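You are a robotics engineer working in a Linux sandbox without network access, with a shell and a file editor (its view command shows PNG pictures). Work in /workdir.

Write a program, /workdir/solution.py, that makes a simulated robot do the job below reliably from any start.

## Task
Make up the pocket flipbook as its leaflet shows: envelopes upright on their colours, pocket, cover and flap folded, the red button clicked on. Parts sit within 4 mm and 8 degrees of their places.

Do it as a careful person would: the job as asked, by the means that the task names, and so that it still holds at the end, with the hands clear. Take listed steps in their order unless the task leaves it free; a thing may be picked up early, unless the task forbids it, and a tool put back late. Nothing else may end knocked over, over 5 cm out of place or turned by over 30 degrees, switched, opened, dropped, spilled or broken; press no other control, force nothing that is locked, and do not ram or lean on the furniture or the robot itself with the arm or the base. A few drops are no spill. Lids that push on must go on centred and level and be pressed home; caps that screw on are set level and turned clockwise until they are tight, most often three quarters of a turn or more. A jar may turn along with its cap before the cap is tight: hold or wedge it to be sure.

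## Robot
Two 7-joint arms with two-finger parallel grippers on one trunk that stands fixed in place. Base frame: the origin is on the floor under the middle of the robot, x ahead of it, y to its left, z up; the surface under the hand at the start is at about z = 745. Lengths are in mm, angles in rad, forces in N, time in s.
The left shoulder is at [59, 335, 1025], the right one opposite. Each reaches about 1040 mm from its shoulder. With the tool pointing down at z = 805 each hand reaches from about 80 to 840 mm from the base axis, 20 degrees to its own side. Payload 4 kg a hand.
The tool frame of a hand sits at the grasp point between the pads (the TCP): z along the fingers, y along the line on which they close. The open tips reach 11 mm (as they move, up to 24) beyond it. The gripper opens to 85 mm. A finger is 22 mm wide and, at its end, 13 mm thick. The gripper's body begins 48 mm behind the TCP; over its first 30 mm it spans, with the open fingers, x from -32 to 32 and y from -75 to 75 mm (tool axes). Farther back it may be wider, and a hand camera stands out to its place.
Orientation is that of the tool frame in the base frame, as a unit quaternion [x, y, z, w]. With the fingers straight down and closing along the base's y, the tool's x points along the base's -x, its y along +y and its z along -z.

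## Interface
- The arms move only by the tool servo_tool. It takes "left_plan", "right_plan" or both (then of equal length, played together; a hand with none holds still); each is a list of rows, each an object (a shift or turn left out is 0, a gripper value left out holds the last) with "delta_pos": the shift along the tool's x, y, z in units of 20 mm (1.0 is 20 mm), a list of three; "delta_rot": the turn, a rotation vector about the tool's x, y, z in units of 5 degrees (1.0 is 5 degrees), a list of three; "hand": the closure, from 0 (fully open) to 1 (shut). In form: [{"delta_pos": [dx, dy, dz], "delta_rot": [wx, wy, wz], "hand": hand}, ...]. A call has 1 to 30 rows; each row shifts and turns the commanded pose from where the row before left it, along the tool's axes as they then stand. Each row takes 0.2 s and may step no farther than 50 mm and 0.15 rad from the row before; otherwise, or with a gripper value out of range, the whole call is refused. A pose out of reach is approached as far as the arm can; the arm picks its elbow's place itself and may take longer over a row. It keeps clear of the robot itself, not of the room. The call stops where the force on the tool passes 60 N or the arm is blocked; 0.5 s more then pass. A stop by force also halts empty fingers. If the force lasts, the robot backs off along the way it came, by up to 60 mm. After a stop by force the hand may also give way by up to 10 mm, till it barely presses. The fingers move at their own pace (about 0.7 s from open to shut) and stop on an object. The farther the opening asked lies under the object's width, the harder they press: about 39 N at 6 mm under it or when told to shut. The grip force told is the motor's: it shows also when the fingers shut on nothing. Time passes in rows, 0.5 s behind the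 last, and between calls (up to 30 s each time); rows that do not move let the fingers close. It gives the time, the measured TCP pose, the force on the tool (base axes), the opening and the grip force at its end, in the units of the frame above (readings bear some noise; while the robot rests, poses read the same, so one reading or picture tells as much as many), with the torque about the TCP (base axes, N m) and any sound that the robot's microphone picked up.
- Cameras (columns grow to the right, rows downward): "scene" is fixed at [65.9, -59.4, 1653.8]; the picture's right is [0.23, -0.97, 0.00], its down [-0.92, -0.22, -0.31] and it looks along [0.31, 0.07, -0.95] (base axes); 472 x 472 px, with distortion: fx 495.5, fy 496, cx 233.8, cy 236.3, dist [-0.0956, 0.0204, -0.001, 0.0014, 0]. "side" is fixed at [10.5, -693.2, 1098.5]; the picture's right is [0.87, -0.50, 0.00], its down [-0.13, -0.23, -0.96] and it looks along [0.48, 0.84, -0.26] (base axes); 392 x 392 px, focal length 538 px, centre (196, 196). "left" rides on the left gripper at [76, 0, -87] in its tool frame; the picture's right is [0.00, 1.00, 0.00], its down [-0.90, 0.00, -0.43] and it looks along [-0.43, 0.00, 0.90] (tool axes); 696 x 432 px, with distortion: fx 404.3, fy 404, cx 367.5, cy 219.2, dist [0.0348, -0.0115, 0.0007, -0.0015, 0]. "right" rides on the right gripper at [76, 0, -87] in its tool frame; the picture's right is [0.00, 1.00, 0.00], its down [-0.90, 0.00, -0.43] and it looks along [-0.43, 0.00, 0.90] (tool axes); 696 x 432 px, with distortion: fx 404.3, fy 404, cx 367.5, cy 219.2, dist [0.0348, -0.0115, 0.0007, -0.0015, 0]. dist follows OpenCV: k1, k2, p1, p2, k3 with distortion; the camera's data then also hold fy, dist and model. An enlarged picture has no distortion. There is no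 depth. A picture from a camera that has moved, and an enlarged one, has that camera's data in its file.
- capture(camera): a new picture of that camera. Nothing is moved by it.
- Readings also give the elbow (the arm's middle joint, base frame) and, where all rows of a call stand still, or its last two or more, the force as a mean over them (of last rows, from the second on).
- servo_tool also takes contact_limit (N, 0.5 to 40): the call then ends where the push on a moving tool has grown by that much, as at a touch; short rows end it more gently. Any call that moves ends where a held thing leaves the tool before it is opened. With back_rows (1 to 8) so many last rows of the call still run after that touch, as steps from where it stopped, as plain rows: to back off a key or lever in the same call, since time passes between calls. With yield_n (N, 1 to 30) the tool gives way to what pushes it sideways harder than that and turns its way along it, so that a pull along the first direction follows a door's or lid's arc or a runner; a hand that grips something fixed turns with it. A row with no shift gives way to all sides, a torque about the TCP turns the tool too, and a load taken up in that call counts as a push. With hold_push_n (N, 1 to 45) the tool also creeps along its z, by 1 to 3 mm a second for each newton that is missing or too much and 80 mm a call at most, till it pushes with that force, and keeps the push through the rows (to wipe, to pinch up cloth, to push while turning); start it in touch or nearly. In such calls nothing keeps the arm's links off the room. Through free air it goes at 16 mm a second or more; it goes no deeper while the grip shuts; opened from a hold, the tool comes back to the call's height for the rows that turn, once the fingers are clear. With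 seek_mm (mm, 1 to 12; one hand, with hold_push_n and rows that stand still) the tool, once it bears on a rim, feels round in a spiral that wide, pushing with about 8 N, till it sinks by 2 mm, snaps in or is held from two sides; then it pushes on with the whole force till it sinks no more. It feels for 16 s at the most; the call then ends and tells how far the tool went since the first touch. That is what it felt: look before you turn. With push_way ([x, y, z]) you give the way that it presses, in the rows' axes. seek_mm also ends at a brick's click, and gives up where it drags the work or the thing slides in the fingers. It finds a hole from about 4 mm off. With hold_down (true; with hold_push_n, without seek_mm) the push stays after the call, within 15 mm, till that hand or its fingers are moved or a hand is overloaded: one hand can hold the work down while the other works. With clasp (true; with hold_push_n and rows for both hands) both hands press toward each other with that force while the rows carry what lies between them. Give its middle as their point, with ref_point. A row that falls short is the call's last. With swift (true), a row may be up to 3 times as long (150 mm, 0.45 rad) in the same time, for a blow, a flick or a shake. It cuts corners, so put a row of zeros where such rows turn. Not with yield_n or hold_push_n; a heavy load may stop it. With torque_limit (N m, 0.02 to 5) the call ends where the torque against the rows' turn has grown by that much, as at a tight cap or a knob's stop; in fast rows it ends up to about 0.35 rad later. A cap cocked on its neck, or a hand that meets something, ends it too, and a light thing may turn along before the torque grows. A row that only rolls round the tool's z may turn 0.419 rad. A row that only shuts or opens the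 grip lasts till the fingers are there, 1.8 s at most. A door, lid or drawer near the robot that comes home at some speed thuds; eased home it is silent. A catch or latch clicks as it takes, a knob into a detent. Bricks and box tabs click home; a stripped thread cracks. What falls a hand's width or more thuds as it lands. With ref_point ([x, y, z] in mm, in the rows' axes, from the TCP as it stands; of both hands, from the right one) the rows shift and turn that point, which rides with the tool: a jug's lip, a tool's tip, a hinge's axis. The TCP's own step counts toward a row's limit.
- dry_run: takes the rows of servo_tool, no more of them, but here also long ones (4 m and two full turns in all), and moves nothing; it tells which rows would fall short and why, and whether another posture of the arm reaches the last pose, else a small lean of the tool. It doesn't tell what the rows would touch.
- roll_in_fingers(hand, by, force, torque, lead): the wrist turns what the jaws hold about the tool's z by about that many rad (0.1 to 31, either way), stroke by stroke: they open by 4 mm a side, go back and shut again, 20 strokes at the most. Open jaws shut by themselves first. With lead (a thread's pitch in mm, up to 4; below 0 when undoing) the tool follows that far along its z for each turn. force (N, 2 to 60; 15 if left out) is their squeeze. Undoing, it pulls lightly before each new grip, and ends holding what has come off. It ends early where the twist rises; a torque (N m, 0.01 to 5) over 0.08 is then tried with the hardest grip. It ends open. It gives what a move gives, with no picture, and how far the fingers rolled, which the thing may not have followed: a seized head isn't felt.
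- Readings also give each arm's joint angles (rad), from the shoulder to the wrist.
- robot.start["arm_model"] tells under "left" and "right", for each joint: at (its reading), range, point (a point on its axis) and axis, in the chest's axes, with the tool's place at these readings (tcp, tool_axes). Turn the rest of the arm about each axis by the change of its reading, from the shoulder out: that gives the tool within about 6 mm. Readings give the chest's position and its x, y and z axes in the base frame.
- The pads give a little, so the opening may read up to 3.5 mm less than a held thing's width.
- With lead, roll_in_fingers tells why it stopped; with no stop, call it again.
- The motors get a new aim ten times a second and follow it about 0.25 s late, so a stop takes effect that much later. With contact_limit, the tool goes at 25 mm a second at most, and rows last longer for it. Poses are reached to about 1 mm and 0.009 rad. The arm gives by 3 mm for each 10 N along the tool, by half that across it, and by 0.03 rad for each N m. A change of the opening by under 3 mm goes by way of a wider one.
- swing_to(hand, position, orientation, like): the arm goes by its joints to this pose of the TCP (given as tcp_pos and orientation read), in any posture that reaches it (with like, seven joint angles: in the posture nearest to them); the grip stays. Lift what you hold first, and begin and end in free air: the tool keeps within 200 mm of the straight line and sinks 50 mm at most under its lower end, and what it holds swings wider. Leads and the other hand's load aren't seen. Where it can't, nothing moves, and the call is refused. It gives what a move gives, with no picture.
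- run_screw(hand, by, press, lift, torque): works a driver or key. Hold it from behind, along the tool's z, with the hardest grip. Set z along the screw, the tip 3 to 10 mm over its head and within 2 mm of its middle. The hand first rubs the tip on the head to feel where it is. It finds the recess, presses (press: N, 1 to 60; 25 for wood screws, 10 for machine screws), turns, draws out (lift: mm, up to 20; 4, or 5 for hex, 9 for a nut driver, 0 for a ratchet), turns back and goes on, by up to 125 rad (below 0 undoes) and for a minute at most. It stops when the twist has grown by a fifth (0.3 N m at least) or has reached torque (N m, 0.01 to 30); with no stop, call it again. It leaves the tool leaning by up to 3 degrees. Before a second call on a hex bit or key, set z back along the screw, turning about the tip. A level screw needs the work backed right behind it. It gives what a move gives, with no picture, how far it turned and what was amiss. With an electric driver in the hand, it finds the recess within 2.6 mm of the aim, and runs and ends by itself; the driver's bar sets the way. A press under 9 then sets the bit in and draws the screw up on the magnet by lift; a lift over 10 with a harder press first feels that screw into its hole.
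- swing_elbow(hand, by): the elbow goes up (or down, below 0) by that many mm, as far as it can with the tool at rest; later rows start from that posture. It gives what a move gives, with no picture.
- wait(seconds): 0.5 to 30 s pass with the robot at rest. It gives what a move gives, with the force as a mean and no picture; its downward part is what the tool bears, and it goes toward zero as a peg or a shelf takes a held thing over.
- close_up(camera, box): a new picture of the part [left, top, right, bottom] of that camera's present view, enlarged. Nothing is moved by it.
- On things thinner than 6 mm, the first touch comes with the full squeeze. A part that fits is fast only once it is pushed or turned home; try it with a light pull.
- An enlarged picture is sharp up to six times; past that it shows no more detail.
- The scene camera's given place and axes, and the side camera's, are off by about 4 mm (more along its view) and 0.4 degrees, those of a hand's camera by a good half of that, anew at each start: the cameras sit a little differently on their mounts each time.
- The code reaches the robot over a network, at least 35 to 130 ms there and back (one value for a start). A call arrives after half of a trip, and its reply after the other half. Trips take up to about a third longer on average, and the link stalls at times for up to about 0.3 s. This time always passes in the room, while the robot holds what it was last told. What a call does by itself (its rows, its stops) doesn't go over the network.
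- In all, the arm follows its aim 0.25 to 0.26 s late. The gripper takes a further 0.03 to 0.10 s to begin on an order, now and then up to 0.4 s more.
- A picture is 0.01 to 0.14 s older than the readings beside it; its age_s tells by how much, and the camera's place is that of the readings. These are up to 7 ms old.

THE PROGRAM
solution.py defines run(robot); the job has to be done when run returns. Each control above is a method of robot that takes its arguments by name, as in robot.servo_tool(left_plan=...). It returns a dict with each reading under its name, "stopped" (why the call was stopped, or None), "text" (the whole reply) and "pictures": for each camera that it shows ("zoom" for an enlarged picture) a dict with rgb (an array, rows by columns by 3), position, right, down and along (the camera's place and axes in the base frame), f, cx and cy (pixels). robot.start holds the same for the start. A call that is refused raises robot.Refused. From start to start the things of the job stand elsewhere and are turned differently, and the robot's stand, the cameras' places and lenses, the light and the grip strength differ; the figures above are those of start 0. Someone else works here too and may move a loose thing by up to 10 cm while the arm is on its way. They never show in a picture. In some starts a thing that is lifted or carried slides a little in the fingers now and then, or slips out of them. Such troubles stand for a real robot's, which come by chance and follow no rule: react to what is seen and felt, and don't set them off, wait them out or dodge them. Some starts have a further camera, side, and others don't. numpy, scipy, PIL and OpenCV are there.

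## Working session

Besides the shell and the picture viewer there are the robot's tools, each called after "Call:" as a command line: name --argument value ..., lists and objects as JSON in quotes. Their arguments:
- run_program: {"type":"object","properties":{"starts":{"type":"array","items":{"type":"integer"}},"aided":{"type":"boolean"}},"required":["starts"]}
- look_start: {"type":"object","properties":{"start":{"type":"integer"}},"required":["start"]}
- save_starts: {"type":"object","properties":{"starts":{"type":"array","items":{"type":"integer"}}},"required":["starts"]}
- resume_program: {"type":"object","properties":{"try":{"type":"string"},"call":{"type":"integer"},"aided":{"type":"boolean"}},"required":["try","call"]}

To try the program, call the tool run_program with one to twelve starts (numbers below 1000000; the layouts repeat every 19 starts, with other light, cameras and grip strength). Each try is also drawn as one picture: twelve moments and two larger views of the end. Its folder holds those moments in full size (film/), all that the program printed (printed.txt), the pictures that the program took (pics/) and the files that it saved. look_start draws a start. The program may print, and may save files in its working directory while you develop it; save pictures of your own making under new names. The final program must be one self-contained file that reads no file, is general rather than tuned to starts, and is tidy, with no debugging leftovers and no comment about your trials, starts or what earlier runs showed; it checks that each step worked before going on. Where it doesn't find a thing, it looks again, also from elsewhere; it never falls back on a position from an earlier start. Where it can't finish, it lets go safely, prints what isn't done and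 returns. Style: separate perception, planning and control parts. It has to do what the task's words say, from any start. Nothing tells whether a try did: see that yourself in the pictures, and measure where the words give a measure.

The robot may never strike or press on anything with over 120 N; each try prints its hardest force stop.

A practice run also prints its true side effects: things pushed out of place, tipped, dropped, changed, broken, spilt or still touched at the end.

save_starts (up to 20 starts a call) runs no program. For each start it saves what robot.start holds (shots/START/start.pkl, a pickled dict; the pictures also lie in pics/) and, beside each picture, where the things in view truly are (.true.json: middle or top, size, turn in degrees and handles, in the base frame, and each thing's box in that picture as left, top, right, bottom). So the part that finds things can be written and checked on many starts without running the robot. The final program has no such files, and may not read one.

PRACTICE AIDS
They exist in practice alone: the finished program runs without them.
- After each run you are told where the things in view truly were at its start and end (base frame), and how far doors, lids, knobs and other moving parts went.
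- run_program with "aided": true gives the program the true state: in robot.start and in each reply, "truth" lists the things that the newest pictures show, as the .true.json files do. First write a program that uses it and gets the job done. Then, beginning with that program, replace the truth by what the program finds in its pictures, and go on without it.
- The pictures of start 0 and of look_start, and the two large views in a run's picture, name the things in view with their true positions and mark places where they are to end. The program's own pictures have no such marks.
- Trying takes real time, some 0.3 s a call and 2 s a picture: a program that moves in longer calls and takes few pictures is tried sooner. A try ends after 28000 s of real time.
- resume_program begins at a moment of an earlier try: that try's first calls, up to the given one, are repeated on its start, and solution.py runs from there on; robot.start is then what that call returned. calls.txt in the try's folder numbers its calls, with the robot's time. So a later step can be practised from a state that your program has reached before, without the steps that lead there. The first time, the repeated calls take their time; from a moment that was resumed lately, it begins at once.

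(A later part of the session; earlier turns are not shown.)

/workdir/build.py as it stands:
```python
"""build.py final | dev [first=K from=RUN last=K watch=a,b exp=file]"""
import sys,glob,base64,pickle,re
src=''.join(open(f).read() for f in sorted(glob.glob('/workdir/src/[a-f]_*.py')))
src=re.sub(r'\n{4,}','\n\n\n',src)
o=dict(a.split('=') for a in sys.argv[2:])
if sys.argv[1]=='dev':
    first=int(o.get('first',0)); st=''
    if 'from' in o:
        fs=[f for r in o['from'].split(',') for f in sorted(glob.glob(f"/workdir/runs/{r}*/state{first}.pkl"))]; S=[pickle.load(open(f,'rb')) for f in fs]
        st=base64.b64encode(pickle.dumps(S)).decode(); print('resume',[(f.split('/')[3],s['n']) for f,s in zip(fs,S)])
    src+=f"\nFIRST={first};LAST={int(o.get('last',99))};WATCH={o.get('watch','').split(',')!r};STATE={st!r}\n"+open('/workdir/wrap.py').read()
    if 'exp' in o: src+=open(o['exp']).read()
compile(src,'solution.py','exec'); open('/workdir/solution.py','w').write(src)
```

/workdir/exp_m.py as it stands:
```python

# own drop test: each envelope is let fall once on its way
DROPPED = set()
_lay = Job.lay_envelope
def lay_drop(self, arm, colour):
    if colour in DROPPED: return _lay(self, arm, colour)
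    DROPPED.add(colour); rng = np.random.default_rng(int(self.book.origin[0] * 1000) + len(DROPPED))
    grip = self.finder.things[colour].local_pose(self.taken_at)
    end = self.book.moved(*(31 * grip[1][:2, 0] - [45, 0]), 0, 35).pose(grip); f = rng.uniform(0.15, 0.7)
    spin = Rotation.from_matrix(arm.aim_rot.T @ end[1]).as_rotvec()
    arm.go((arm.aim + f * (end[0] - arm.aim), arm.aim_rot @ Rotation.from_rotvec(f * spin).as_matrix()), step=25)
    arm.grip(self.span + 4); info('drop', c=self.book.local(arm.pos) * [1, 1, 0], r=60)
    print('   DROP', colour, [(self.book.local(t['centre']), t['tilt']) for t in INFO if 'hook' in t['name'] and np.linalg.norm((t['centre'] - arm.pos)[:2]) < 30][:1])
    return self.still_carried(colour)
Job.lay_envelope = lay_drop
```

```bash
cd /workdir && cat src/d_plan.py
```

```text
def fork(point, axes, width, fold):
    """The pose of open fingers whose outer one, seen from the book, has its inner tip at a point."""
    return point - axes @ [0, np.sign(axes[:, 1] @ fold.out) * width / 2, tip_reach(width)], axes


def behind(fold, axes, strip_angle, angle, reach, side):
    """The pose in which the shut fingers touch a panel's outside."""
    tips = np.array([[x, y, z] for x in (-9, 9) for y, z in ((-5, 24), (5, 24), (-12.5, 17.5), (12.5, 17.5))])
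    depth = ((tips @ axes.T - lowest_tip(axes)) @ fold.along(angle + 90)).max()
    return pressing(fold.point(strip_angle, angle, reach, side, -0.5 - depth), axes)


def pinching(strip_angle, angle):
    """The pose in which the fingers pinch the raised cover."""
    return tips_at(COVER.point(strip_angle, angle, 50, COVER_SIDE, 1.6), tool(0, 90 - angle, 180))


def over_button(point, azimuth, lean):
    """The pose that holds the button with its foot at a point; the wrist and its camera lean toward the azimuth."""
    return tips_at(np.asarray(point, float) + 4.8 * UP, tool(azimuth + 90, lean, azimuth))


def over_envelope(roll=0, pitch=0, aside=0):
    """The pose that grips an envelope, in its frame, with the tips just under it; and the opening that it then has."""
    span, axes = ENVELOPE[roll // 90 % 2], tool(roll, pitch, 90)
    return tips_at(aside * axes[:, 0] - GRIP_DEPTH * UP, axes, span), span


def finger_room(pose, span, play, ground):
    """How far each finger could go under an envelope's underside, standing this wide of it, till it met the ground."""
    x, y, z = ((ground - pose[0]) @ pose[1]).T
    beyond = np.array([-y, y]) - (span + play) / 2
    room = z - tip_reach(span) + GRIP_DEPTH + 6.5 * (beyond > PAD + 1)
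    return np.where((np.abs(x) < 12.5) & (beyond > 1) & (beyond < 14), room, 4).min(1).clip(max=4)


def looking_at(point, azimuth, height=135.0):
    """An upright pose above a point, with the camera toward an azimuth."""
    return np.array([*point[:2], TABLE + height]), tool(azimuth + 90)


def parked(model):
    return looking_at([330, 430 * model.outward], 180, 275)


def calibration_poses(outward, turned):
    """Poses over the book, in its frame: the camera on the hand's own side, upright and leaning, and then in front."""
    side = 90 + 95 * outward + turned
    return [(np.array([-30, 0, 135]), tool(side + 90)), backed(tips_at([-30, 0, 0], tool(side + 90, 22, side)), 80),
            (np.array([-30, 0, 135]), tool(5 * outward + turned))]


def flap_axes(azimuth):
    """The right hand's axes as it lays the flap down and holds it, leaning far out of the button's way."""
    return tool(azimuth + 112, 40, azimuth)


# The hands' axes, places and ways at the book, in its frame. A panel's state is (strip's angle, panel's angle).
POCKET_SIDE, COVER_SIDE, SWEEP_SIDE, FLAP_SIDE, FLAP_HOLD_SIDE = 33.0, 30.0, 42.0, -22.0, -37.0
POCKET_AXES, SWEEP_AXES = tool(75, 32, 0), tool(-7, 32, 173)
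BOOK_HOLD = pressing([-4, 35, 4], tool(0, 25, 180))

POCKET_CREASE = fork(np.array([28, -106.5, 0]), tool(90, 8, 270), 24, POCKET)
POCKET_START = pressing([POCKET_SIDE, -119.5, 2.5], tool(75, 12, 0))
POCKET_STAND, POCKET_SWEEP = (
    [pressing(POCKET.point(strip, *place) - 13.5 * V, tool(75, lean, 0)) for *place, lean in way]
    for strip, way in ((10, ((90, 18, 33, 12), (90, 2, 33, 12))),
                       (90, ((105, 12, 32, 14), (120, 22, 30, 22), (135, 30, 28, 30), (150, 37, 28, 32),
                             (166, 44, 28, 32)))))
POCKET_HOLD = pressing([28, -31, 5], POCKET_AXES)
POCKET_TIP_HOLD = pressing([50, -40, 4], POCKET_AXES)
POCKET_LEAVE = [pressing(point, POCKET_AXES) for point in ([56, -42, 6], [66, -42, 16], [72, -35, 18], [72, 20, 18])]
FLAP_HOLD = pressing([72, 20, 1], POCKET_AXES)

COVER_CREASE = fork(np.array([-141, COVER_SIDE, 0]), tool(0, 8, 180), 64, COVER)
COVER_RETURN, COVER_RAISE = (
    [fork(COVER.point(0, angle, reach, COVER_SIDE), tool(0, 25, 180), 50, COVER) for angle, reach in way]
    for way in (((55, 102), (30, 100), (6, 92)), ((10, 72), (25, 66), (40, 62), (52, 58))))
COVER_FORK = COVER_RETURN[-1]
COVER_RAISE.append(pinching(10, 86))
SPINE_BEND = [pinching(*state) for state in ((6, 104), (30, 100), (55, 100), (80, 100), (52, 98))]
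PINCHED_ROOT = COVER_RAISE[-1][1].T @ (COVER.point(10, 86, 0, COVER_SIDE, 0) - COVER_RAISE[-1][0])
SPINE_PEAK = COVER.point(95, 0, 0, COVER_SIDE, 0)
COVER_ROUND, COVER_SWEEP, COVER_LAND = (
    [behind(COVER, SWEEP_AXES, *state, SWEEP_SIDE) for state in way] for way in (
        ((50, 80, 103), (50, 55, 100), (50, 52, 66), (50, 70, 54), (55, 90, 52)),
        ((62, 105, 52), (66, 115, 50), (72, 125, 48), (78, 135, 45), (84, 145, 41), (88, 152, 39), (92, 158, 37),
         (94, 162, 37)),
        ((94, 163, 27), (95, 175, 27), (95, 190, 27))))
COVER_HOLD = pressing([-14, SWEEP_SIDE, 10], SWEEP_AXES)
COVER_RUBS, FLAP_RUBS = (1.5, 3, 4.5, 6, 8), (-1, -2, -3, 1.5, 3)
COVER_CENTRING, FLAP_CENTRING = (3.5, -2.3), (-5.8,)
GUSSET_LIFTED, GUSSET_UPRIGHT = 1.7, 3.95
COVER_PRESS = 9.0  # Much more, or a corner of the finger instead of its level edge, unhooks the envelope underneath.

PIN_LOOKS = [tips_at([u, v, 80], tool(roll, 20, 0)) for u, v, roll in ((65, -12, 75), (60, -35, 50), (80, -12, 75))]
FLAP_CREASE, FLAP_FOOT, FLAP_UPRIGHT = (fork(np.array([u, FLAP_SIDE, z]), tool(0, 16, 0), 44, FLAP)
                                        for u, z in ((95.5, 0), (58, 4), (43, 10)))
FLAP_AZIMUTHS = (-90, -105, -120)

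GRIP_PLAY, GRIP_DEPTH, BUTTON_LEAN = 9.0, 2.5, 17.0
BUTTON_WIDTH = 2 * BUTTON_RADIUS
ENVELOPE_GRIPS = [*product((0, 180), (0, 7, -7, -14), [0]), *product((90, 270), [0], [0]),
                  *product(range(0, 360, 90), [0], (-11, 11))]
PROBES = [np.zeros(3)] + [radius * heading(angle + 12 * radius) for radius in (2.2, 4) for angle in range(0, 360, 60)]


def flap_sweep(azimuth):
    return [pressing(point, flap_axes(azimuth)) for point in ([80, FLAP_HOLD_SIDE, 22], [21, FLAP_HOLD_SIDE, 13])]


def flap_landing(azimuth):
    return [behind(FLAP, flap_axes(azimuth), *state, FLAP_HOLD_SIDE) for state in (
        (50, 80, 14), (62, 100, 15), (75, 120, 16), (86, 140, 18), (93, 152, 20), (95, 160, 21), (94, 170, 21),
        (92, 185, 21))]


def button_press(azimuth):
    """The left hand's pose with the button home, while the right one holds the flap leaning toward the azimuth."""
    return over_button([*PIN[:2], BUTTON_SEAT], azimuth + 195, BUTTON_LEAN)


def stations(azimuth):
    """The runs of poses that the folding takes, as (hand, opening, poses)."""
    return [("left", 0, [BOOK_HOLD, COVER_HOLD]), ("left", 64, [COVER_CREASE]), ("left", 50, [COVER_FORK]),
            ("right", 0, [POCKET_START, POCKET_HOLD, FLAP_HOLD]), ("right", 44, [FLAP_CREASE, FLAP_UPRIGHT]),
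            ("right", 0, flap_sweep(azimuth)), ("left", 18, [button_press(azimuth)])]


def thinned(points, gap):
    return points[np.unique(np.round(points / gap), axis=0, return_index=True)[1]]


@lru_cache(None)
def working_space(azimuth):
    """Points of the space that the hands take up during the folding, in the book's frame."""
    points = np.vstack([skin(pose, width) for _, width, poses in stations(azimuth) for pose in poses])
    low = points[:, 2] < 30
    return np.vstack([thinned(points[low], 3), thinned(points[~low & (points[:, 2] < LEAFLET_HEIGHT)], 14)])


def pin_blocks(book):
    return [(book.moved(*PIN[:2]), 5, 5, PIN[2])]


def open_book_blocks(book):
    """The open book as blocks: (frame of the middle, half width, half depth, height)."""
    return [(book.moved(-46, 0), 89, 60, 10), (book.moved(65, 0), 23, 45, 14), (book.moved(27, -80), 11, 19, 13),
            (book.moved(0, -69), 39, 9, 6), *pin_blocks(book)]


def closed_book_blocks(book):
    return [(book, 45, 62, PIN[2]), *pin_blocks(book)]


def button_blocks(button):
    return [(button, BUTTON_RADIUS, BUTTON_RADIUS, BUTTON_HEIGHT)]


def envelope_blocks(envelopes):
    return [(Frame(*envelope.origin[:2], envelope.yaw), *HALF_ENVELOPE, envelope.height + ENVELOPE_THICK)
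            for envelope in envelopes]


def block_gap(points, blocks):
    gaps = [np.linalg.norm(np.maximum(beyond, 0), axis=1) + np.minimum(beyond.max(1), 0)
            for frame, *size in blocks for beyond in [np.abs(frame.local(points)) - size]]
    return min((gap.min() for gap in gaps), default=np.inf)


def footprint(blocks):
    return np.vstack([frame.at(edges(corners(2 * width, 2 * depth))[0][::3]) for frame, width, depth, _ in blocks])


def shortfall(gap, wanted):
    return max(0.0, wanted - gap)


class Room:
    """What stands round the book: the rests, the leaflet, and a kit of tall parts left of the left rest."""

    def __init__(self):
        self.leaflet, self.rests, self.kit, self.table = None, [], [], None

    def furnish(self, book, envelopes, button):
        leaflet = self.leaflet
        self.rests = [(Frame(*e.origin[:2], e.yaw), 26, 40, REST_TOP) for e in envelopes if e.height == REST_TOP]
        known = [footprint(open_book_blocks(book) + button_blocks(button) + self.rests)]
        left = [frame.origin for frame, *_ in self.rests if book.local(frame.origin)[0] < -40]
        if left:
            self.kit = [(Frame(*np.mean(left, 0)[:2], (leaflet or book).yaw).moved(-260, 50), 200, 220, 120)]
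        if leaflet:
            known.append(leaflet.at([[-LEAFLET_WIDTH / 2, 0, 0], [LEAFLET_WIDTH / 2, 0, 0]]))
        self.table = ConvexHull(np.vstack(known)[:, :2]).equations

    def gap(self, points, more=()):
        gap = block_gap(points, [*self.rests, *more])
        if self.leaflet:
            u, v, z = self.leaflet.local(points).T
            cos, sin, _ = heading(LEAFLET_LEAN)
            beyond = [np.abs(u) - LEAFLET_WIDTH / 2, z * sin - v * cos, z - LEAFLET_HEIGHT, v - 200]
            gap = min(gap, np.max(beyond, 0).min() - LEAFLET_DOUBT)
        return gap

    def overhang(self, points):
        """How far points lie outside the part of the table that is known from the things on it."""
        return max(0.0, (np.atleast_2d(points)[:, :2] @ self.table[:, :2].T + self.table[:, 2]).max())


class Planner:
    """Chooses places, grips and routes."""

    def __init__(self, models, room):
        self.models, self.room = models, room
        self.balked = []

    def book_cost(self, book, azimuth):
        strain = sum(self.models[hand].strain([book.pose(pose) for pose in poses])
                     for hand, _, poses in stations(azimuth))
        return (strain + 2 * shortfall(self.room.gap(book.at(working_space(azimuth))), 7)
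                + 2 * shortfall(self.room.gap(footprint(open_book_blocks(book)) + 6 * UP), 3)
                + 0.5 * self.room.overhang(book.at([[-145, 30, 0], [100, -22, 0], [-43, -60, 0], [43, -60, 0]])))

    def book_place(self, book):
        """Where near its place the book leaves both hands room and reach, and the flap hand's lean for it."""
        def cost(move):
            u, v, yaw, azimuth = move
            if np.hypot(u, v) > 38 or abs(yaw) > 22 or azimuth not in FLAP_AZIMUTHS:
                return np.inf
            return (self.book_cost(book.moved(u, v, yaw), azimuth) + 0.02 * np.hypot(u, v) + 0.06 * abs(yaw)
                    - 0.02 * azimuth)

        cost = lru_cache(None)(cost)
        best = (0, 0, 0, FLAP_AZIMUTHS[1])
        for size in (12, 6, 3):
            steps = [np.array([size * u, size * v, 0, 0]) for u in (-1, 0, 1) for v in (-1, 0, 1)]
            steps += [sign * np.array(step) for sign in (1, -1) for step in ([0, 0, size // 3 * 2, 0], [0, 0, 0, 15])]
            while (better := min((tuple(best + step) for step in steps), key=cost)) != best \
                    and cost(better) < cost(best):
                best = better
        stay = min(((0, 0, 0, azimuth) for azimuth in FLAP_AZIMUTHS), key=cost)
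        if cost(stay) < cost(best) + 2:
            best = stay
        return book.moved(*best[:3]), int(best[3])

    def worth_sliding(self, book, goal, azimuth):
        return not book.near(goal, 3, 2) and self.book_cost(book, azimuth) > self.book_cost(goal, azimuth) + 2

    def slide_grip(self, book, goal):
        """The hand, and its pose in the book's frame, that can drag the book to a goal."""
        def cost(choice):
            hand, grip = choice
            poses = [frame.pose(grip) for frame in (book, goal)]
            return (self.models[hand].strain([raised(poses[0], 80), *poses])
                    + sum(shortfall(self.room.gap(skin(pose, FULL_OPEN)[::5]), 10) for pose in poses))

        return min(product(HANDS, [tips_at([-5, 0, CARD_TOP], tool(roll), FULL_OPEN) for roll in (-90, 90)]), key=cost)

    def balks(self, pose):
        """How many grips like this one have failed."""
        return sum(np.linalg.norm(position - pose[0]) < 8 and angle_between(axes, pose[1]) < 0.5
                   for position, axes in self.balked)

    def envelope_grip(self, envelope, target, ground, clinging):
        """The hand, its pose in the envelope's frame, and its span, that suit both the envelope and its place.

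        An envelope that may cling to a patch is rather taken across its depth, as it can then be peeled off.
        """
        def rooms(grip, span):
            return (finger_room(envelope.pose(grip), span, play, ground) for play in (GRIP_PLAY, 0))

        def cost(choice):
            hand, (roll, pitch, aside) = choice
            model, (grip, span) = self.models[hand], over_envelope(roll, pitch, aside)
            pick, place = envelope.pose(grip), target.pose(grip)
            opened, closed = rooms(grip, span)
            room = min(*opened, *closed)
            return (model.strain([raised(pick, 75), pick, place]) - 0.004 * model.outward * pick[0][1]
                    + 2 * (roll != 0) + 0.3 * abs(pitch) + 0.1 * abs(aside) + 6 * self.balks(pick)
                    + 2 * shortfall(room, 2) + 10 * shortfall(room, -0.5) + 8 * shortfall(min(closed - opened), -0.5)
                    + 5 * shortfall(finger_room(place, span, 0, ground).min(), -4)
                    + 8 * (clinging and span == ENVELOPE[0])
                    + shortfall(self.room.gap(skin(pick, span + GRIP_PLAY)[::5] + 15 * UP), 3))

        ground = np.vstack([ground, Frame(*envelope.origin[:2], 0).at(sheet(120, 120, 0))])
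        hand, style = min(product(self.models, ENVELOPE_GRIPS), key=cost)
        grip, span = over_envelope(*style)
        return hand, backed(grip, np.clip(GRIP_DEPTH - np.min([*rooms(grip, span)]), 0, GRIP_DEPTH)), span

    def drag(self, envelope, ground):
        """The shift along the table that frees a fallen envelope best from what is under and round it; or None."""
        def beyond(shift, points):
            return np.abs(Frame(*(envelope.origin + shift)[:2], envelope.yaw).local(points)[:, :2]) - HALF_ENVELOPE

        def free(shift):
            return beyond(shift, beside).max(1).min(initial=1) > 0

        def cost(shift):
            gaps = beyond(shift, ground)
            lanes = [gaps[gaps[:, 1 - k] + HALF_ENVELOPE[1 - k] < 14, k].min(initial=19) for k in (0, 1)]
            return (2 * shortfall(gaps.max(1).min(), 4) + shortfall(max(lanes), 19) + 0.1 * np.linalg.norm(shift)
                    + 0.5 * self.room.overhang(envelope.origin + shift))

        stay = np.zeros(3)
        beside = ground[(beyond(stay, ground).max(1) > 3) & (envelope.local(ground)[:, 2] > -1)]
        ways = [takewhile(free, np.arange(5, 65, 5)[:, None] * heading(azimuth)) for azimuth in range(0, 360, 15)]
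        best = min((shift for way in ways for shift in way), key=cost, default=stay)
        return best if cost(best) < cost(stay) - 4 else None

    def look(self, point, hands, side, other=None):
        """A hand and a pose from which it sees a point well, rather with the camera toward an azimuth than not."""
        def cost(choice):
            hand, azimuth, lean = choice
            pose = view_pose(azimuth, lean)
            crowd = shortfall(other.query(skin(pose, 60)[::5])[0].min(), 25) if other else 0
            model = self.models[hand]
            return (model.strain([pose]) + 0.02 * abs(wrap(azimuth - side)) + 0.2 * lean + 2 * crowd
                    + 2 * shortfall(self.room.gap(skin(pose, 60)[::5]), 20) - 0.004 * model.outward * point[1])

        def view_pose(azimuth, lean):
            return backed(tips_at([*point[:2], TABLE], tool(azimuth + 90, lean, azimuth)), 125)

        hand, azimuth, lean = min(product(hands, range(45, 316, 45), (0, 20)), key=cost)
        return hand, view_pose(azimuth, lean)

    def button_grip(self, hands, places, lean, blocks, other=None, then=None):
        """(cost, hand, azimuth) of the best grip on the button at each of `places`, clear of the blocks beside it."""
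        def cost(hand, azimuth):
            poses = [over_button(place.origin, azimuth, lean) for place in places]
            points = np.vstack([skin(pose, BUTTON_WIDTH + GRIP_PLAY) for pose in poses])
            total = self.models[hand].strain(poses + [then] if then else poses)
            total -= 0.003 * self.models[hand].outward * places[0].origin[1] * (len(hands) - 1)
            total += 2 * shortfall(self.room.gap(points, blocks + self.room.kit), 5)
            total += 6 * self.balks(poses[0])
            if other:
                total += 2 * shortfall(other.query(points[::3], distance_upper_bound=30)[0].min(), 20)
            return total + 0.3 * angle_between(poses[0][1], then[1] if then else tool(270))

        if places[0].height:
            blocks = [block for block in blocks if block_gap(places[0].origin[None], [block]) > 1]
        return min((cost(hand, azimuth), hand, azimuth) for hand in hands for azimuth in range(0, 360, 15))

    def button_place(self, button, book, goal, azimuth, carrying=lambda place: 0):
        """Where the button is out of the folding's way and then in the left hand's reach; None if it is so now.

        carrying(place) is the cost of getting it there.
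        """
        right = self.models["right"]
        sweep = [goal.pose(pose) for pose in flap_sweep(azimuth)]
        posture = right.posture(*sweep[-1], right.best_swivel(sweep)[0])
        holder = cKDTree(skin(sweep[-1], 0) if posture is None else right.body(posture, 0))
        hands, press = goal.at(working_space(azimuth)), goal.pose(button_press(azimuth))

        def crowding(place, margin):
            point = place.at([[0, 0, 5]])
            return 2 * (shortfall(block_gap(hands, button_blocks(place)), 8)
                        + shortfall(self.room.gap(point, open_book_blocks(book) + open_book_blocks(goal)), margin))

        def reach(place):
            return self.button_grip(["left"], [place], BUTTON_LEAN, closed_book_blocks(goal), holder, press)[0]

        best, best_cost = None, crowding(button, 13) + reach(button) - 3 + shortfall(60, goal.local(button.origin)[0])
        spots = [goal.moved(u, v) for u in range(-190, -9, 15) for v in (85, 100, 115, -85, -100, -115)]
        for place in sorted(spots, key=lambda spot: np.linalg.norm(spot.origin - goal.at([-80, 90, 0]))):
            cost = crowding(place, 22) + 2 * self.room.overhang(place.origin)
            if best_cost > 1 and cost < best_cost and (cost := cost + carrying(place) + reach(place)) < best_cost:
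                best, best_cost = Frame(*place.origin[:2], 0), cost
        return best

    def swivels(self, hand, joints, poses, other):
        """The few swivels of the elbow that suit a run of poses best, coming from these joint angles."""
        model, costs = self.models[hand], {}
        for swivel in range(-20, 81, 10):
            ease = model.ease_along(poses, swivel)
            if ease > -0.2:
                postures = [model.posture(*pose, swivel) for pose in poses]
                forearm = np.vstack([model.forearm(posture) for posture in postures])
                gap = min(self.room.gap(forearm, self.room.kit), other.query(forearm, distance_upper_bound=40)[0].min())
                costs[swivel] = (60 * shortfall(ease, 0.4) + shortfall(gap, 30) + 0.04 * abs(swivel - 30)
                                 + 2 * np.abs(postures[0] - joints).max())
        return sorted(costs, key=costs.get)[:3]

    def routes(self, hand, joints, width, poses, other):
        """Ways through the air to the first of the poses, as lists of (pose, posture), the safest first."""
        model = self.models[hand]

        def clearances(postures):
            points = np.vstack([model.body(posture, width)[::4] for posture in postures])
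            return np.array([self.room.gap(points), block_gap(points, self.room.kit),
                             points[:, 2].min() - TABLE - PIN[2],
                             other.query(points, distance_upper_bound=30)[0].min()])

        off, tight = model.refined(joints, backed(model.forward(joints)[:2], 80)), []
        for swivel in self.swivels(hand, joints, poses, other):
            goal, over = (model.reaching(raised(poses[0], height), swivel) for height in (0, 90))
            park = model.reaching(parked(model), swivel)
            aside = [np.r_[park[:4], wrist[4:]] for wrist in (joints, goal)]
            ends = clearances([joints, goal])
            for via in ([], [over], [off], [off, over], [off, *aside, over], [*aside, over], aside):
                if all(model.ease(posture) > -0.2 for posture in via):
                    way = [(model.forward(posture)[:2], posture) for posture in via] + [(poses[0], goal)]
                    gaps = clearances(np.vstack([np.linspace(a, b, int(np.abs(b - a).max() / 0.15) + 3)
                                                 for a, b in zip([joints, *via], [*via, goal])]))
                    lack = np.max(np.minimum(ends - 2, 15) - gaps)
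                    if lack <= 0:
                        yield way
                    elif np.all(gaps > np.minimum(ends - 6, 0)):
                        tight.append((lack, way))
        yield from (way for _, way in sorted(tight, key=lambda item: item[0]))
```

```bash
cd /workdir && cat src/e_ctl.py
```

```text
# ======================================================================== control

def closure(width):
    return float(np.clip(1 - width / FULL_OPEN, 0, 1))


class Arm:
    """One arm: keeps the pose that was commanded and turns waypoints into rows."""

    def __init__(self, robot, name, readings):
        self.robot, self.name, self.readings = robot, name, readings
        self.model = Kinematics(robot.start["arm_model"][name], np.array(readings["chest position"]))
        self.clicked = False
        self.sync()

    @property
    def pos(self):
        return np.array(self.readings[self.name + "_tcp_pos"], float)

    @property
    def rot(self):
        return Rotation.from_quat(self.readings[self.name + "_orientation"]).as_matrix()

    @property
    def force(self):
        return np.array(self.readings[self.name + "_ft_force"], float)

    @property
    def torque(self):
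        return np.array(self.readings[self.name + "_moment"], float)

    @property
    def width(self):
        return float(self.readings[self.name + "_gripper_width"])

    @property
    def squeeze(self):
        return float(self.readings[self.name + "_finger_force"])

    @property
    def joints(self):
        return np.array(self.readings[self.name + "_joint angles"], float)

    @property
    def tip(self):
        """Where the shut fingers are lowest."""
        return self.pos + lowest_tip(self.aim_rot)

    def holds(self, width):
        return -1.3 < self.width - width < 3 and self.squeeze > 2.5

    def sync(self):
        self.aim, self.aim_rot = self.pos, self.rot

    def trim(self):
        """With the hand unloaded, take out part of the drift that pressing leaves between command and pose."""
        self.aim = (self.aim + self.pos) / 2

    def rows(self, way, step, turn_step):
        pos, rot, rows = self.aim, self.aim_rot, []
        for goal, goal_rot in way:
            spin = Rotation.from_matrix(rot.T @ goal_rot).as_rotvec()
            count = max(1, int(np.ceil(max(np.linalg.norm(goal - pos) / step, np.linalg.norm(spin) / turn_step))))
            for _ in range(count):
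                rows.append({"delta_pos": (rot.T @ (goal - pos) / count / 20).tolist(),
                             "delta_rot": (np.degrees(spin / count) / 5).tolist()})
                rot = rot @ Rotation.from_rotvec(spin / count).as_matrix()
            pos = goal
        return rows

    def play(self, rows, **limits):
        """Run rows; True if they were stopped before their end."""
        for first in range(0, len(rows), 30):
            reply = self.robot.servo_tool(**{self.name + "_plan": rows[first:first + 30]}, **limits)
            self.readings.update(reply)
            self.clicked |= any(sound in reply["text"].partition("heard:")[2] for sound in ("snap", "click"))
            if reply["stopped"] or self.name + " hand out of reach" in reply["text"]:
                self.sync()
                return True
        return False

    def follow(self, way, step=40.0, turn_step=0.12, width=None, rest=0, **limits):
        rows = self.rows(way, step, turn_step) + [{} for _ in range(rest)]
        if width is not None:
            rows[0]["hand"] = closure(width)
        self.aim, self.aim_rot = way[-1]
        return self.play(rows, **limits)

    def go(self, pose, **options):
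        return self.follow([pose], **options)

    def shift(self, by, **options):
        return self.go((self.aim + by, self.aim_rot), **options)

    def settle(self, pose, within=0.6, **options):
        """Go to a pose in free air, and take out the error with which it was reached."""
        self.go(pose, **options)
        for _ in range(3):
            error = pose[0] - self.pos
            if np.linalg.norm(error) < within:
                break
            self.shift(0.7 * error)

    def touch(self, by, limit, step=2.0):
        """Move in a line until something is felt; True if it was."""
        start, rot, line = self.aim, self.aim_rot, unit(by)
        felt = self.shift(by, step=step, contact_limit=limit)
        if felt:
            self.aim, self.aim_rot = start + line * ((self.pos - start) @ line), rot
        return felt

    def press(self, force, way=-UP, along=(), turned=0.0, step=3.0, lead=3, stay=False):
        """Push with a force while moving through the shifts `along`; with `stay` the push lasts after the call."""
        start, rot = self.aim, self.aim_rot
        end, end_rot = start + (along[-1] if len(along) else 0), turn(UP, turned) @ rot
        rows = [{} for _ in range(lead)] + self.rows([(start + by, end_rot) for by in along], step, 0.035)
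        self.play(rows, hold_push_n=force, push_way=(rot.T @ way).tolist(), **({"hold_down": True} if stay else {}))
        give = 0.15 + 0.15 * (rot[:, 2] @ way) ** 2
        self.aim, self.aim_rot = end + way * ((self.pos - end) @ way - give * (self.force @ way)), end_rot

    def rub(self, force, way, distance):
        """Bear down and move along the work by a measured distance."""
        start = self.pos
        for _ in range(3):
            missing = distance - (self.pos - start) @ way
            if missing * np.sign(distance) > 0.2:
                self.press(force, along=[missing * way], step=0.8, lead=1)

    def hold(self, force, depth=16.0):
        """Feel for the work below, and keep bearing down on it."""
        self.touch(-depth * UP, 3)
        self.press(force, stay=True)

    def rock(self, side, degrees, **options):
        """Turn the hand about the tip of the finger on one side, so that the other finger rises."""
        pivot = self.aim + self.aim_rot @ [0, side * (self.width / 2 + PAD), tip_reach(self.width)]
        spin = turn(self.aim_rot[:, 0], side * degrees)
        self.go((pivot + spin @ (self.aim - pivot), spin @ self.aim_rot), **options)

    def level(self):
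        """Bear on the ground with open fingers, and rock the hand about the one that carries till both do."""
        self.press(4, self.aim_rot[:, 2], lead=5)
        torque = self.torque @ self.rot[:, 0]
        if abs(torque) > 0.1:
            side = -np.sign(torque)
            slant = max(0.0, -side * np.degrees(self.rot[2, 1]))
            self.rock(side, -3 - slant, turn_step=0.004, torque_limit=0.7 * abs(torque))
            self.press(4, self.aim_rot[:, 2], lead=4)

    def grip(self, width):
        self.play([{"hand": closure(width)}, {}])

    def swing(self, pose, joints):
        """Go to a pose by the joints; True if it was reached."""
        self.readings.update(self.robot.swing_to(
            hand=self.name, position=pose[0].tolist(), orientation=Rotation.from_matrix(pose[1]).as_quat().tolist(),
            like=joints.tolist()))
        reached = np.linalg.norm(self.pos - pose[0]) < 10
        self.aim, self.aim_rot = pose if reached else (self.pos, self.rot)
        return reached


class Body:
    """Both arms, moved through the air clear of each other and of the room."""

    def __init__(self, robot, room):
        readings = dict(robot.start)
        self.robot = robot
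        self.arms = {hand: Arm(robot, hand, readings) for hand in HANDS}
        self.planner = Planner({hand: arm.model for hand, arm in self.arms.items()}, room)

    def beside(self, arm):
        """The space that the other arm takes up."""
        other = self.arms["right" if arm.name == "left" else "left"]
        return cKDTree(other.model.body(other.joints, other.width))

    def rise(self, arm, height=50.0):
        """Draw the fingers back along their line till they are this high."""
        missing = TABLE + height - skin((arm.pos, arm.rot), arm.width)[:, 2].min()
        if missing > 3:
            arm.go(backed((arm.pos, arm.aim_rot), missing / max(0.5, -arm.aim_rot[2, 2])), step=15)

    def travel(self, arm, poses, width=None):
        """Go to the first of the poses, in a posture that suits them all."""
        self.rise(arm)
        if width is not None and abs(width - arm.width) > 1.5:
            arm.grip(width)
        for _ in range(3):
            joints = arm.joints
            for way in self.planner.routes(arm.name, joints, arm.width, poses, self.beside(arm)):
                try:
                    if all(arm.swing(pose, posture) for pose, posture in way):
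                        return
                except self.robot.Refused:
                    pass
                if np.abs(arm.joints - joints).max() > 0.02:
                    break
            else:
                break
        raise Failed(f"the {arm.name} arm found no free way")

    def approach(self, arm, pose, width, then=(), above=8.0):
        """Travel to a pose, and come down along the fingers to just above it."""
        self.travel(arm, [backed(raised(pose, above), 70), pose, *then], width)
        arm.go(raised(pose, above), step=20)

    def park(self, arm):
        pose = parked(arm.model)
        if np.linalg.norm(arm.pos - pose[0]) > 20:
            self.travel(arm, [pose])

    def make_way(self, hand, free=HANDS):
        """The arm of this hand, with the other one parked if it is free."""
        for other in set(free) - {hand}:
            self.park(self.arms[other])
        return self.arms[hand]
```

```bash
cd /workdir && cat wrap.py && python build.py dev exp=exp_m.py
```

```text
# ---- development wrapper
import pickle, time, base64, traceback
from PIL import Image
np.set_printoptions(precision=1, suppress=True, linewidth=170)
class Tap:
    def __init__(s, robot, n): s.r = robot; s.start = robot.start; s.Refused = robot.Refused; s.n = n; s.truth = []
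    def __getattr__(s, name):
        f = getattr(s.r, name)
        def call(**kw):
            s.n += 1
            try: o = f(**kw)
            except s.Refused as e: s.n -= 1; print('  refused', name, str(e)[:60]); raise
            s.truth = o.get('truth', s.truth)
            if name in ('servo_tool', 'swing_to'):
                t = [e for e in o['text'].split('chest axes')[-1].split('\n')[1:] if 'changed by as much' not in e and e.strip()]
                if t or (o['stopped'] and 'changed by as much' not in o['stopped']): print('  >>', s.n, name, (o['stopped'] or '')[:150], [e[:150] for e in t])
            return o
        return call
J = None
import builtins
LOG = None
def print(*a, **k):
    global LOG
    LOG = LOG or open('log.txt', 'w'); builtins.print(*a, file=LOG, flush=True)
    if str(a[0]).startswith(('FAILED', 'ALL DONE')): builtins.print(*a)
def caller(k=2):
    import sys
    f = sys._getframe(k); names = []
    while f and len(names) < 2:
        if f.f_code.co_name not in ('call', 'go', 'shift', 'follow', '<lambda>', 'w', '<genexpr>', 'f'): names.append(f.f_code.co_name)
        f = f.f_back
    return '<'.join(names)
_wrap = Eyes.wrap
def wrap_save(self, camera, picture):
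    v = _wrap(self, camera, picture); name = f'v{self.robot.n:03d}_{camera}'
    Image.fromarray(picture['rgb']).save(name + '.png')
    d = {k: x for k, x in picture.items() if k != 'rgb'}
    d.update(truth=self.robot.truth, mount=v.mount, corr=self.corrections[camera].copy(), book=J.book and (*J.book.origin[:2], J.book.yaw),
             hands=[((a.pos, a.rot), a.width) for a in self.arms.values()] if camera in self.arms else [])
    pickle.dump(d, open(name + '.pkl', 'wb')); return v
Eyes.wrap = wrap_save
CAMS = {}
def info(tag, c=(-10, -5, 25), r=100):
    T = []
    for cam in ('side', 'scene'):
        if cam not in CAMS: continue
        v = CAMS[cam]; p = J.book.at(c); px = v.project(p); h = r * v.scale(p)
        b = np.clip([px - h, px + h], 0, v.size).astype(int)
        if np.any(b[1] - b[0] < 20): continue
        o = J.body.robot.close_up(camera=cam, box=b.ravel().tolist()); T += o.get('truth', [])
        Image.fromarray(o['pictures']['zoom']['rgb']).save(f'i{J.body.robot.n:03d}_{tag}_{cam}.png')
    global INFO; INFO = T
    d = {t['name'].split()[-1]: t['now'] for t in T if 'now' in t}
    bk = [(J.book.local(t['centre']) - [0, 0, 10], round(t['yaw'] - J.book.yaw, 1), t['tilt']) for t in T if t['name'] == 'scored flipbook']
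    env = []
    if bk and 'spine' in d and 'cover' in d:
        t = [t for t in T if t['name'] == 'scored flipbook'][0]; B = Frame(*t['centre'][:2], t['yaw']); A = d['spine'] + d['cover']; root = COVER.point(d['spine'], A, 0, 0, 0)
        for c in {tuple(t['centre']): t for t in T if 'hook' in t['name'] and (t['tilt'] > 2 or t['centre'][2] > 749)}.values():
            p = B.local(c['centre']) - root; env.append(f"(r{p @ COVER.along(A):.1f} v{p[1]:.1f} n{p @ COVER.along(A + 90):.1f} t{c['tilt'] - A:.0f})")
    print('   #', tag, ' '.join(f'{k[0]}{d[k]:.0f}' for k in ('gusset', 'pocket', 'spine', 'cover', 'wing', 'flap') if k in d), *(bk[0] if bk else ()), *sorted(env, key=lambda e: 'v-' in e), flush=True)
def log(cls, name, show):
    f = getattr(cls, name)
    def w(self, *a, **k):
        r = f(self, *a, **k); show(self, r, a, k); return r
    setattr(cls, name, w)
def at(a): return J.book.local(tips_at([0, 0, 0], a.rot, a.width)[0] * -1 + a.pos if a.width > 3 else a.tip)
def arm_line(tag):
    def show(a, r, args, k):
        print(f' {a.robot.n} {caller(3)} {a.name[0]} {tag}', '' if r is None else r, at(a), 'F', np.round(a.force @ J.book.rot), f'w{a.width:.1f}/{a.squeeze:.0f}')
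        if caller(3).split('<')[0] in WATCH or caller(3).split('<')[-1] in WATCH: info(tag)
    return show
log(Arm, 'level', lambda a, r, args, k: print('   level', np.round(a.torque @ a.rot, 2).tolist(), np.degrees(a.rot[2, :2]), at(a)))
for n in ('touch', 'press', 'grip'): log(Arm, n, lambda a, r, args, k, n=n: J.book and arm_line(n)(a, r, args, k))
log(Arm, 'follow', lambda a, r, args, k: len(args[0]) > 1 and arm_line('follow')(a, r, args, k))
def fm(F): return F and f'({F.origin[0]:.1f},{F.origin[1]:.1f},{F.yaw:.1f},h{F.height:.0f}' + (f',t{np.degrees(np.arccos(min(1, F.normal[2]))):.0f})' if F.normal[2] < 1 else ')')
def err(F, key):
    t = [t for t in J.body.robot.truth if key(t['name'])]
    if not t or not F: return ''
    t = min(t, key=lambda t: np.linalg.norm(t['centre'] - F.origin)); return f"err {F.local(t['centre'])[:2]} {wrap(t['yaw'] - F.yaw):.1f} z{t['centre'][2] - 746.5:.0f} t{t['tilt']}"
log(Finder, 'see', lambda s, r, a, k: print(f' {s.body.robot.n} see', a[0], r, fm(s.things[a[0]]), err(s.things[a[0]], lambda n: ('button' if a[0] == 'button' else 'hook') in n)))
log(Finder, 'still_there', lambda s, r, a, k: r or print(f' {s.body.robot.n} NOT still there', a[0]))
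log(Job, 'take', lambda s, r, a, k: r or print(f' {s.body.robot.n} TAKE FAILED', a[0], len(s.planner.balked), at(a[1]), a[1].force))
log(Job, 'envelope_offset', lambda s, r, a, k: print(f' offset {r:.1f}'))
for n in ('shows_pocket_folded', 'shows_book_shut'):
    globals()[n] = (lambda f, n: lambda *a: (r := f(*a), print('  ', n, r))[0])(globals()[n], n)
log(Finder, 'see_book', lambda s, r, a, k: print(f' {s.body.robot.n} book', r, fm(s.book), f'{s.cover_angle:.1f}', err(s.book, lambda n: n == 'scored flipbook')))
log(Finder, 'survey', lambda s, r, a, k: print(' corr', *s.eyes.corrections.values(), 'book', fm(s.book), 'leaflet', fm(s.room.leaflet)))
log(Planner, 'book_place', lambda s, r, a, k: print(' book_place', a[0].local(r[0].origin)[:2], round(wrap(r[0].yaw - a[0].yaw)), r[1], f'{s.book_cost(*r):.1f}'))
log(Planner, 'button_place', lambda s, r, a, k: print(' button_place', a[2].local(a[0].origin)[:2], r and a[2].local(r.origin)[:2]))
for n in ('find_pin', 'find_snowflake', 'measure_button'):
    def mk(f, n):
        def w(*a, **k):
            r = f(*a, **k)
            if n == 'find_pin' or k.get('held'): print('  ', n, r is not None and J.book.local(getattr(r, 'origin', r)), [(t['name'][-6:], J.book.local(t['centre'])) for t in J.body.robot.truth if t['name'] in ('scored flipbook', 'closure button')])
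            elif n == 'find_snowflake' and 3 < a[3] < 50: print('   snowflake', r is not None and (r - a[2]) @ J.book.rot)
            return r
        return w
    globals()[n] = mk(globals()[n], n)
def state():
    f = J.finder; fr = lambda F: F and (*map(float, F.origin[:2]), F.yaw, F.height); bl = lambda B: [(fr(b[0]), *b[1:]) for b in B]
    return dict(lifted=f.lifted, book=fr(f.book), angle=f.cover_angle, things={k: fr(v) for k, v in f.things.items()}, corr=f.eyes.corrections, leaflet=fr(J.room.leaflet),
                rests=bl(J.room.rests), kit=bl(J.room.kit), table=J.room.table, az=J.flap_azimuth, goal=fr(J.goal), aims={h: (a.aim, a.aim_rot) for h, a in J.body.arms.items()},
                start={k: v for k, v in J.body.robot.start.items() if k in ('arm_model', 'chest position')}, rd={k: v for k, v in J.left.readings.items() if k.startswith(('left_', 'right_'))},
                cams=PICS, n=J.body.robot.n)
def run(robot):
    global J, PICS
    S = pickle.loads(base64.b64decode(STATE)) if STATE else None
    if S:
        S = min(S, key=lambda s: sum(np.linalg.norm(np.subtract(s['rd'][k], robot.start[k])) for k in ('left_tcp_pos', 'right_tcp_pos') if k in robot.start))
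        for k, v in {**S['start'], **S['rd']}.items(): robot.start.setdefault(k, v)
    tap = Tap(robot, S['n'] if S else 0); J = Job(tap)
    PICS = S['cams'] if S else {c: {**p, 'rgb': p['rgb'].shape} for c, p in robot.start['pictures'].items() if c in ('side', 'scene')}
    for c, p in PICS.items(): CAMS[c] = View({**p, 'rgb': np.zeros(p['rgb'])}, np.eye(3), np.zeros(5))
    if S:
        fr = lambda t: t and Frame(*t); f = J.finder; bl = lambda B: [(fr(b[0]), *b[1:]) for b in B]
        f.book, f.cover_angle, f.things = fr(S['book']), S['angle'], {k: fr(v) for k, v in S['things'].items()}; f.eyes.corrections.update({k: v[:5] for k, v in S['corr'].items()})
        J.room.leaflet, J.room.rests, J.room.kit, J.room.table, J.flap_azimuth = fr(S['leaflet']), bl(S['rests']), bl(S['kit']), S['table'], S['az']
        J.goal = fr(S['goal']); f.lifted = S.get('lifted', set(COLOURS[:max(0, FIRST - 2)])); f.shut = FIRST > 8
        for h, a in J.body.arms.items(): a.aim, a.aim_rot = S['aims'][h]
    log(Arm, 'settle', lambda a, r, args, k: caller(3).startswith('feel_for_pin') and k.get('within') and (info('probe', (19, 0, 20), 40), print('   true button-pin', [J.book.local(t['centre'])[:2] - J.book.local(b['centre'])[:2] - [19, 0] for t in INFO if 'button' in t['name'] for b in INFO if b['name'] == 'scored flipbook'][:1])))
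    if 'experiment' in globals(): return experiment(J)
    for k, (name, step) in enumerate(J.steps()):
        if k < FIRST: continue
        if k > LAST: break
        pickle.dump(state(), open(f'state{k}.pkl', 'wb')); print(f'== {k} {name} @call {tap.n} t={J.left.readings["t"]:.0f}', flush=True)
        try: step()
        except (Failed, robot.Refused) as e:
            print('FAILED', name, e); J.book and info('failed')
            with suppress(Failed, robot.Refused): J.let_go()
            return
        if k >= 6: info(f'done{k}')
    print('ALL DONE', tap.n, J.left.readings['t'])
log(Planner, 'drag', lambda s, r, a, k: print(' DRAG', J.book.local(a[0].origin), r is not None and r @ J.book.rot))
```

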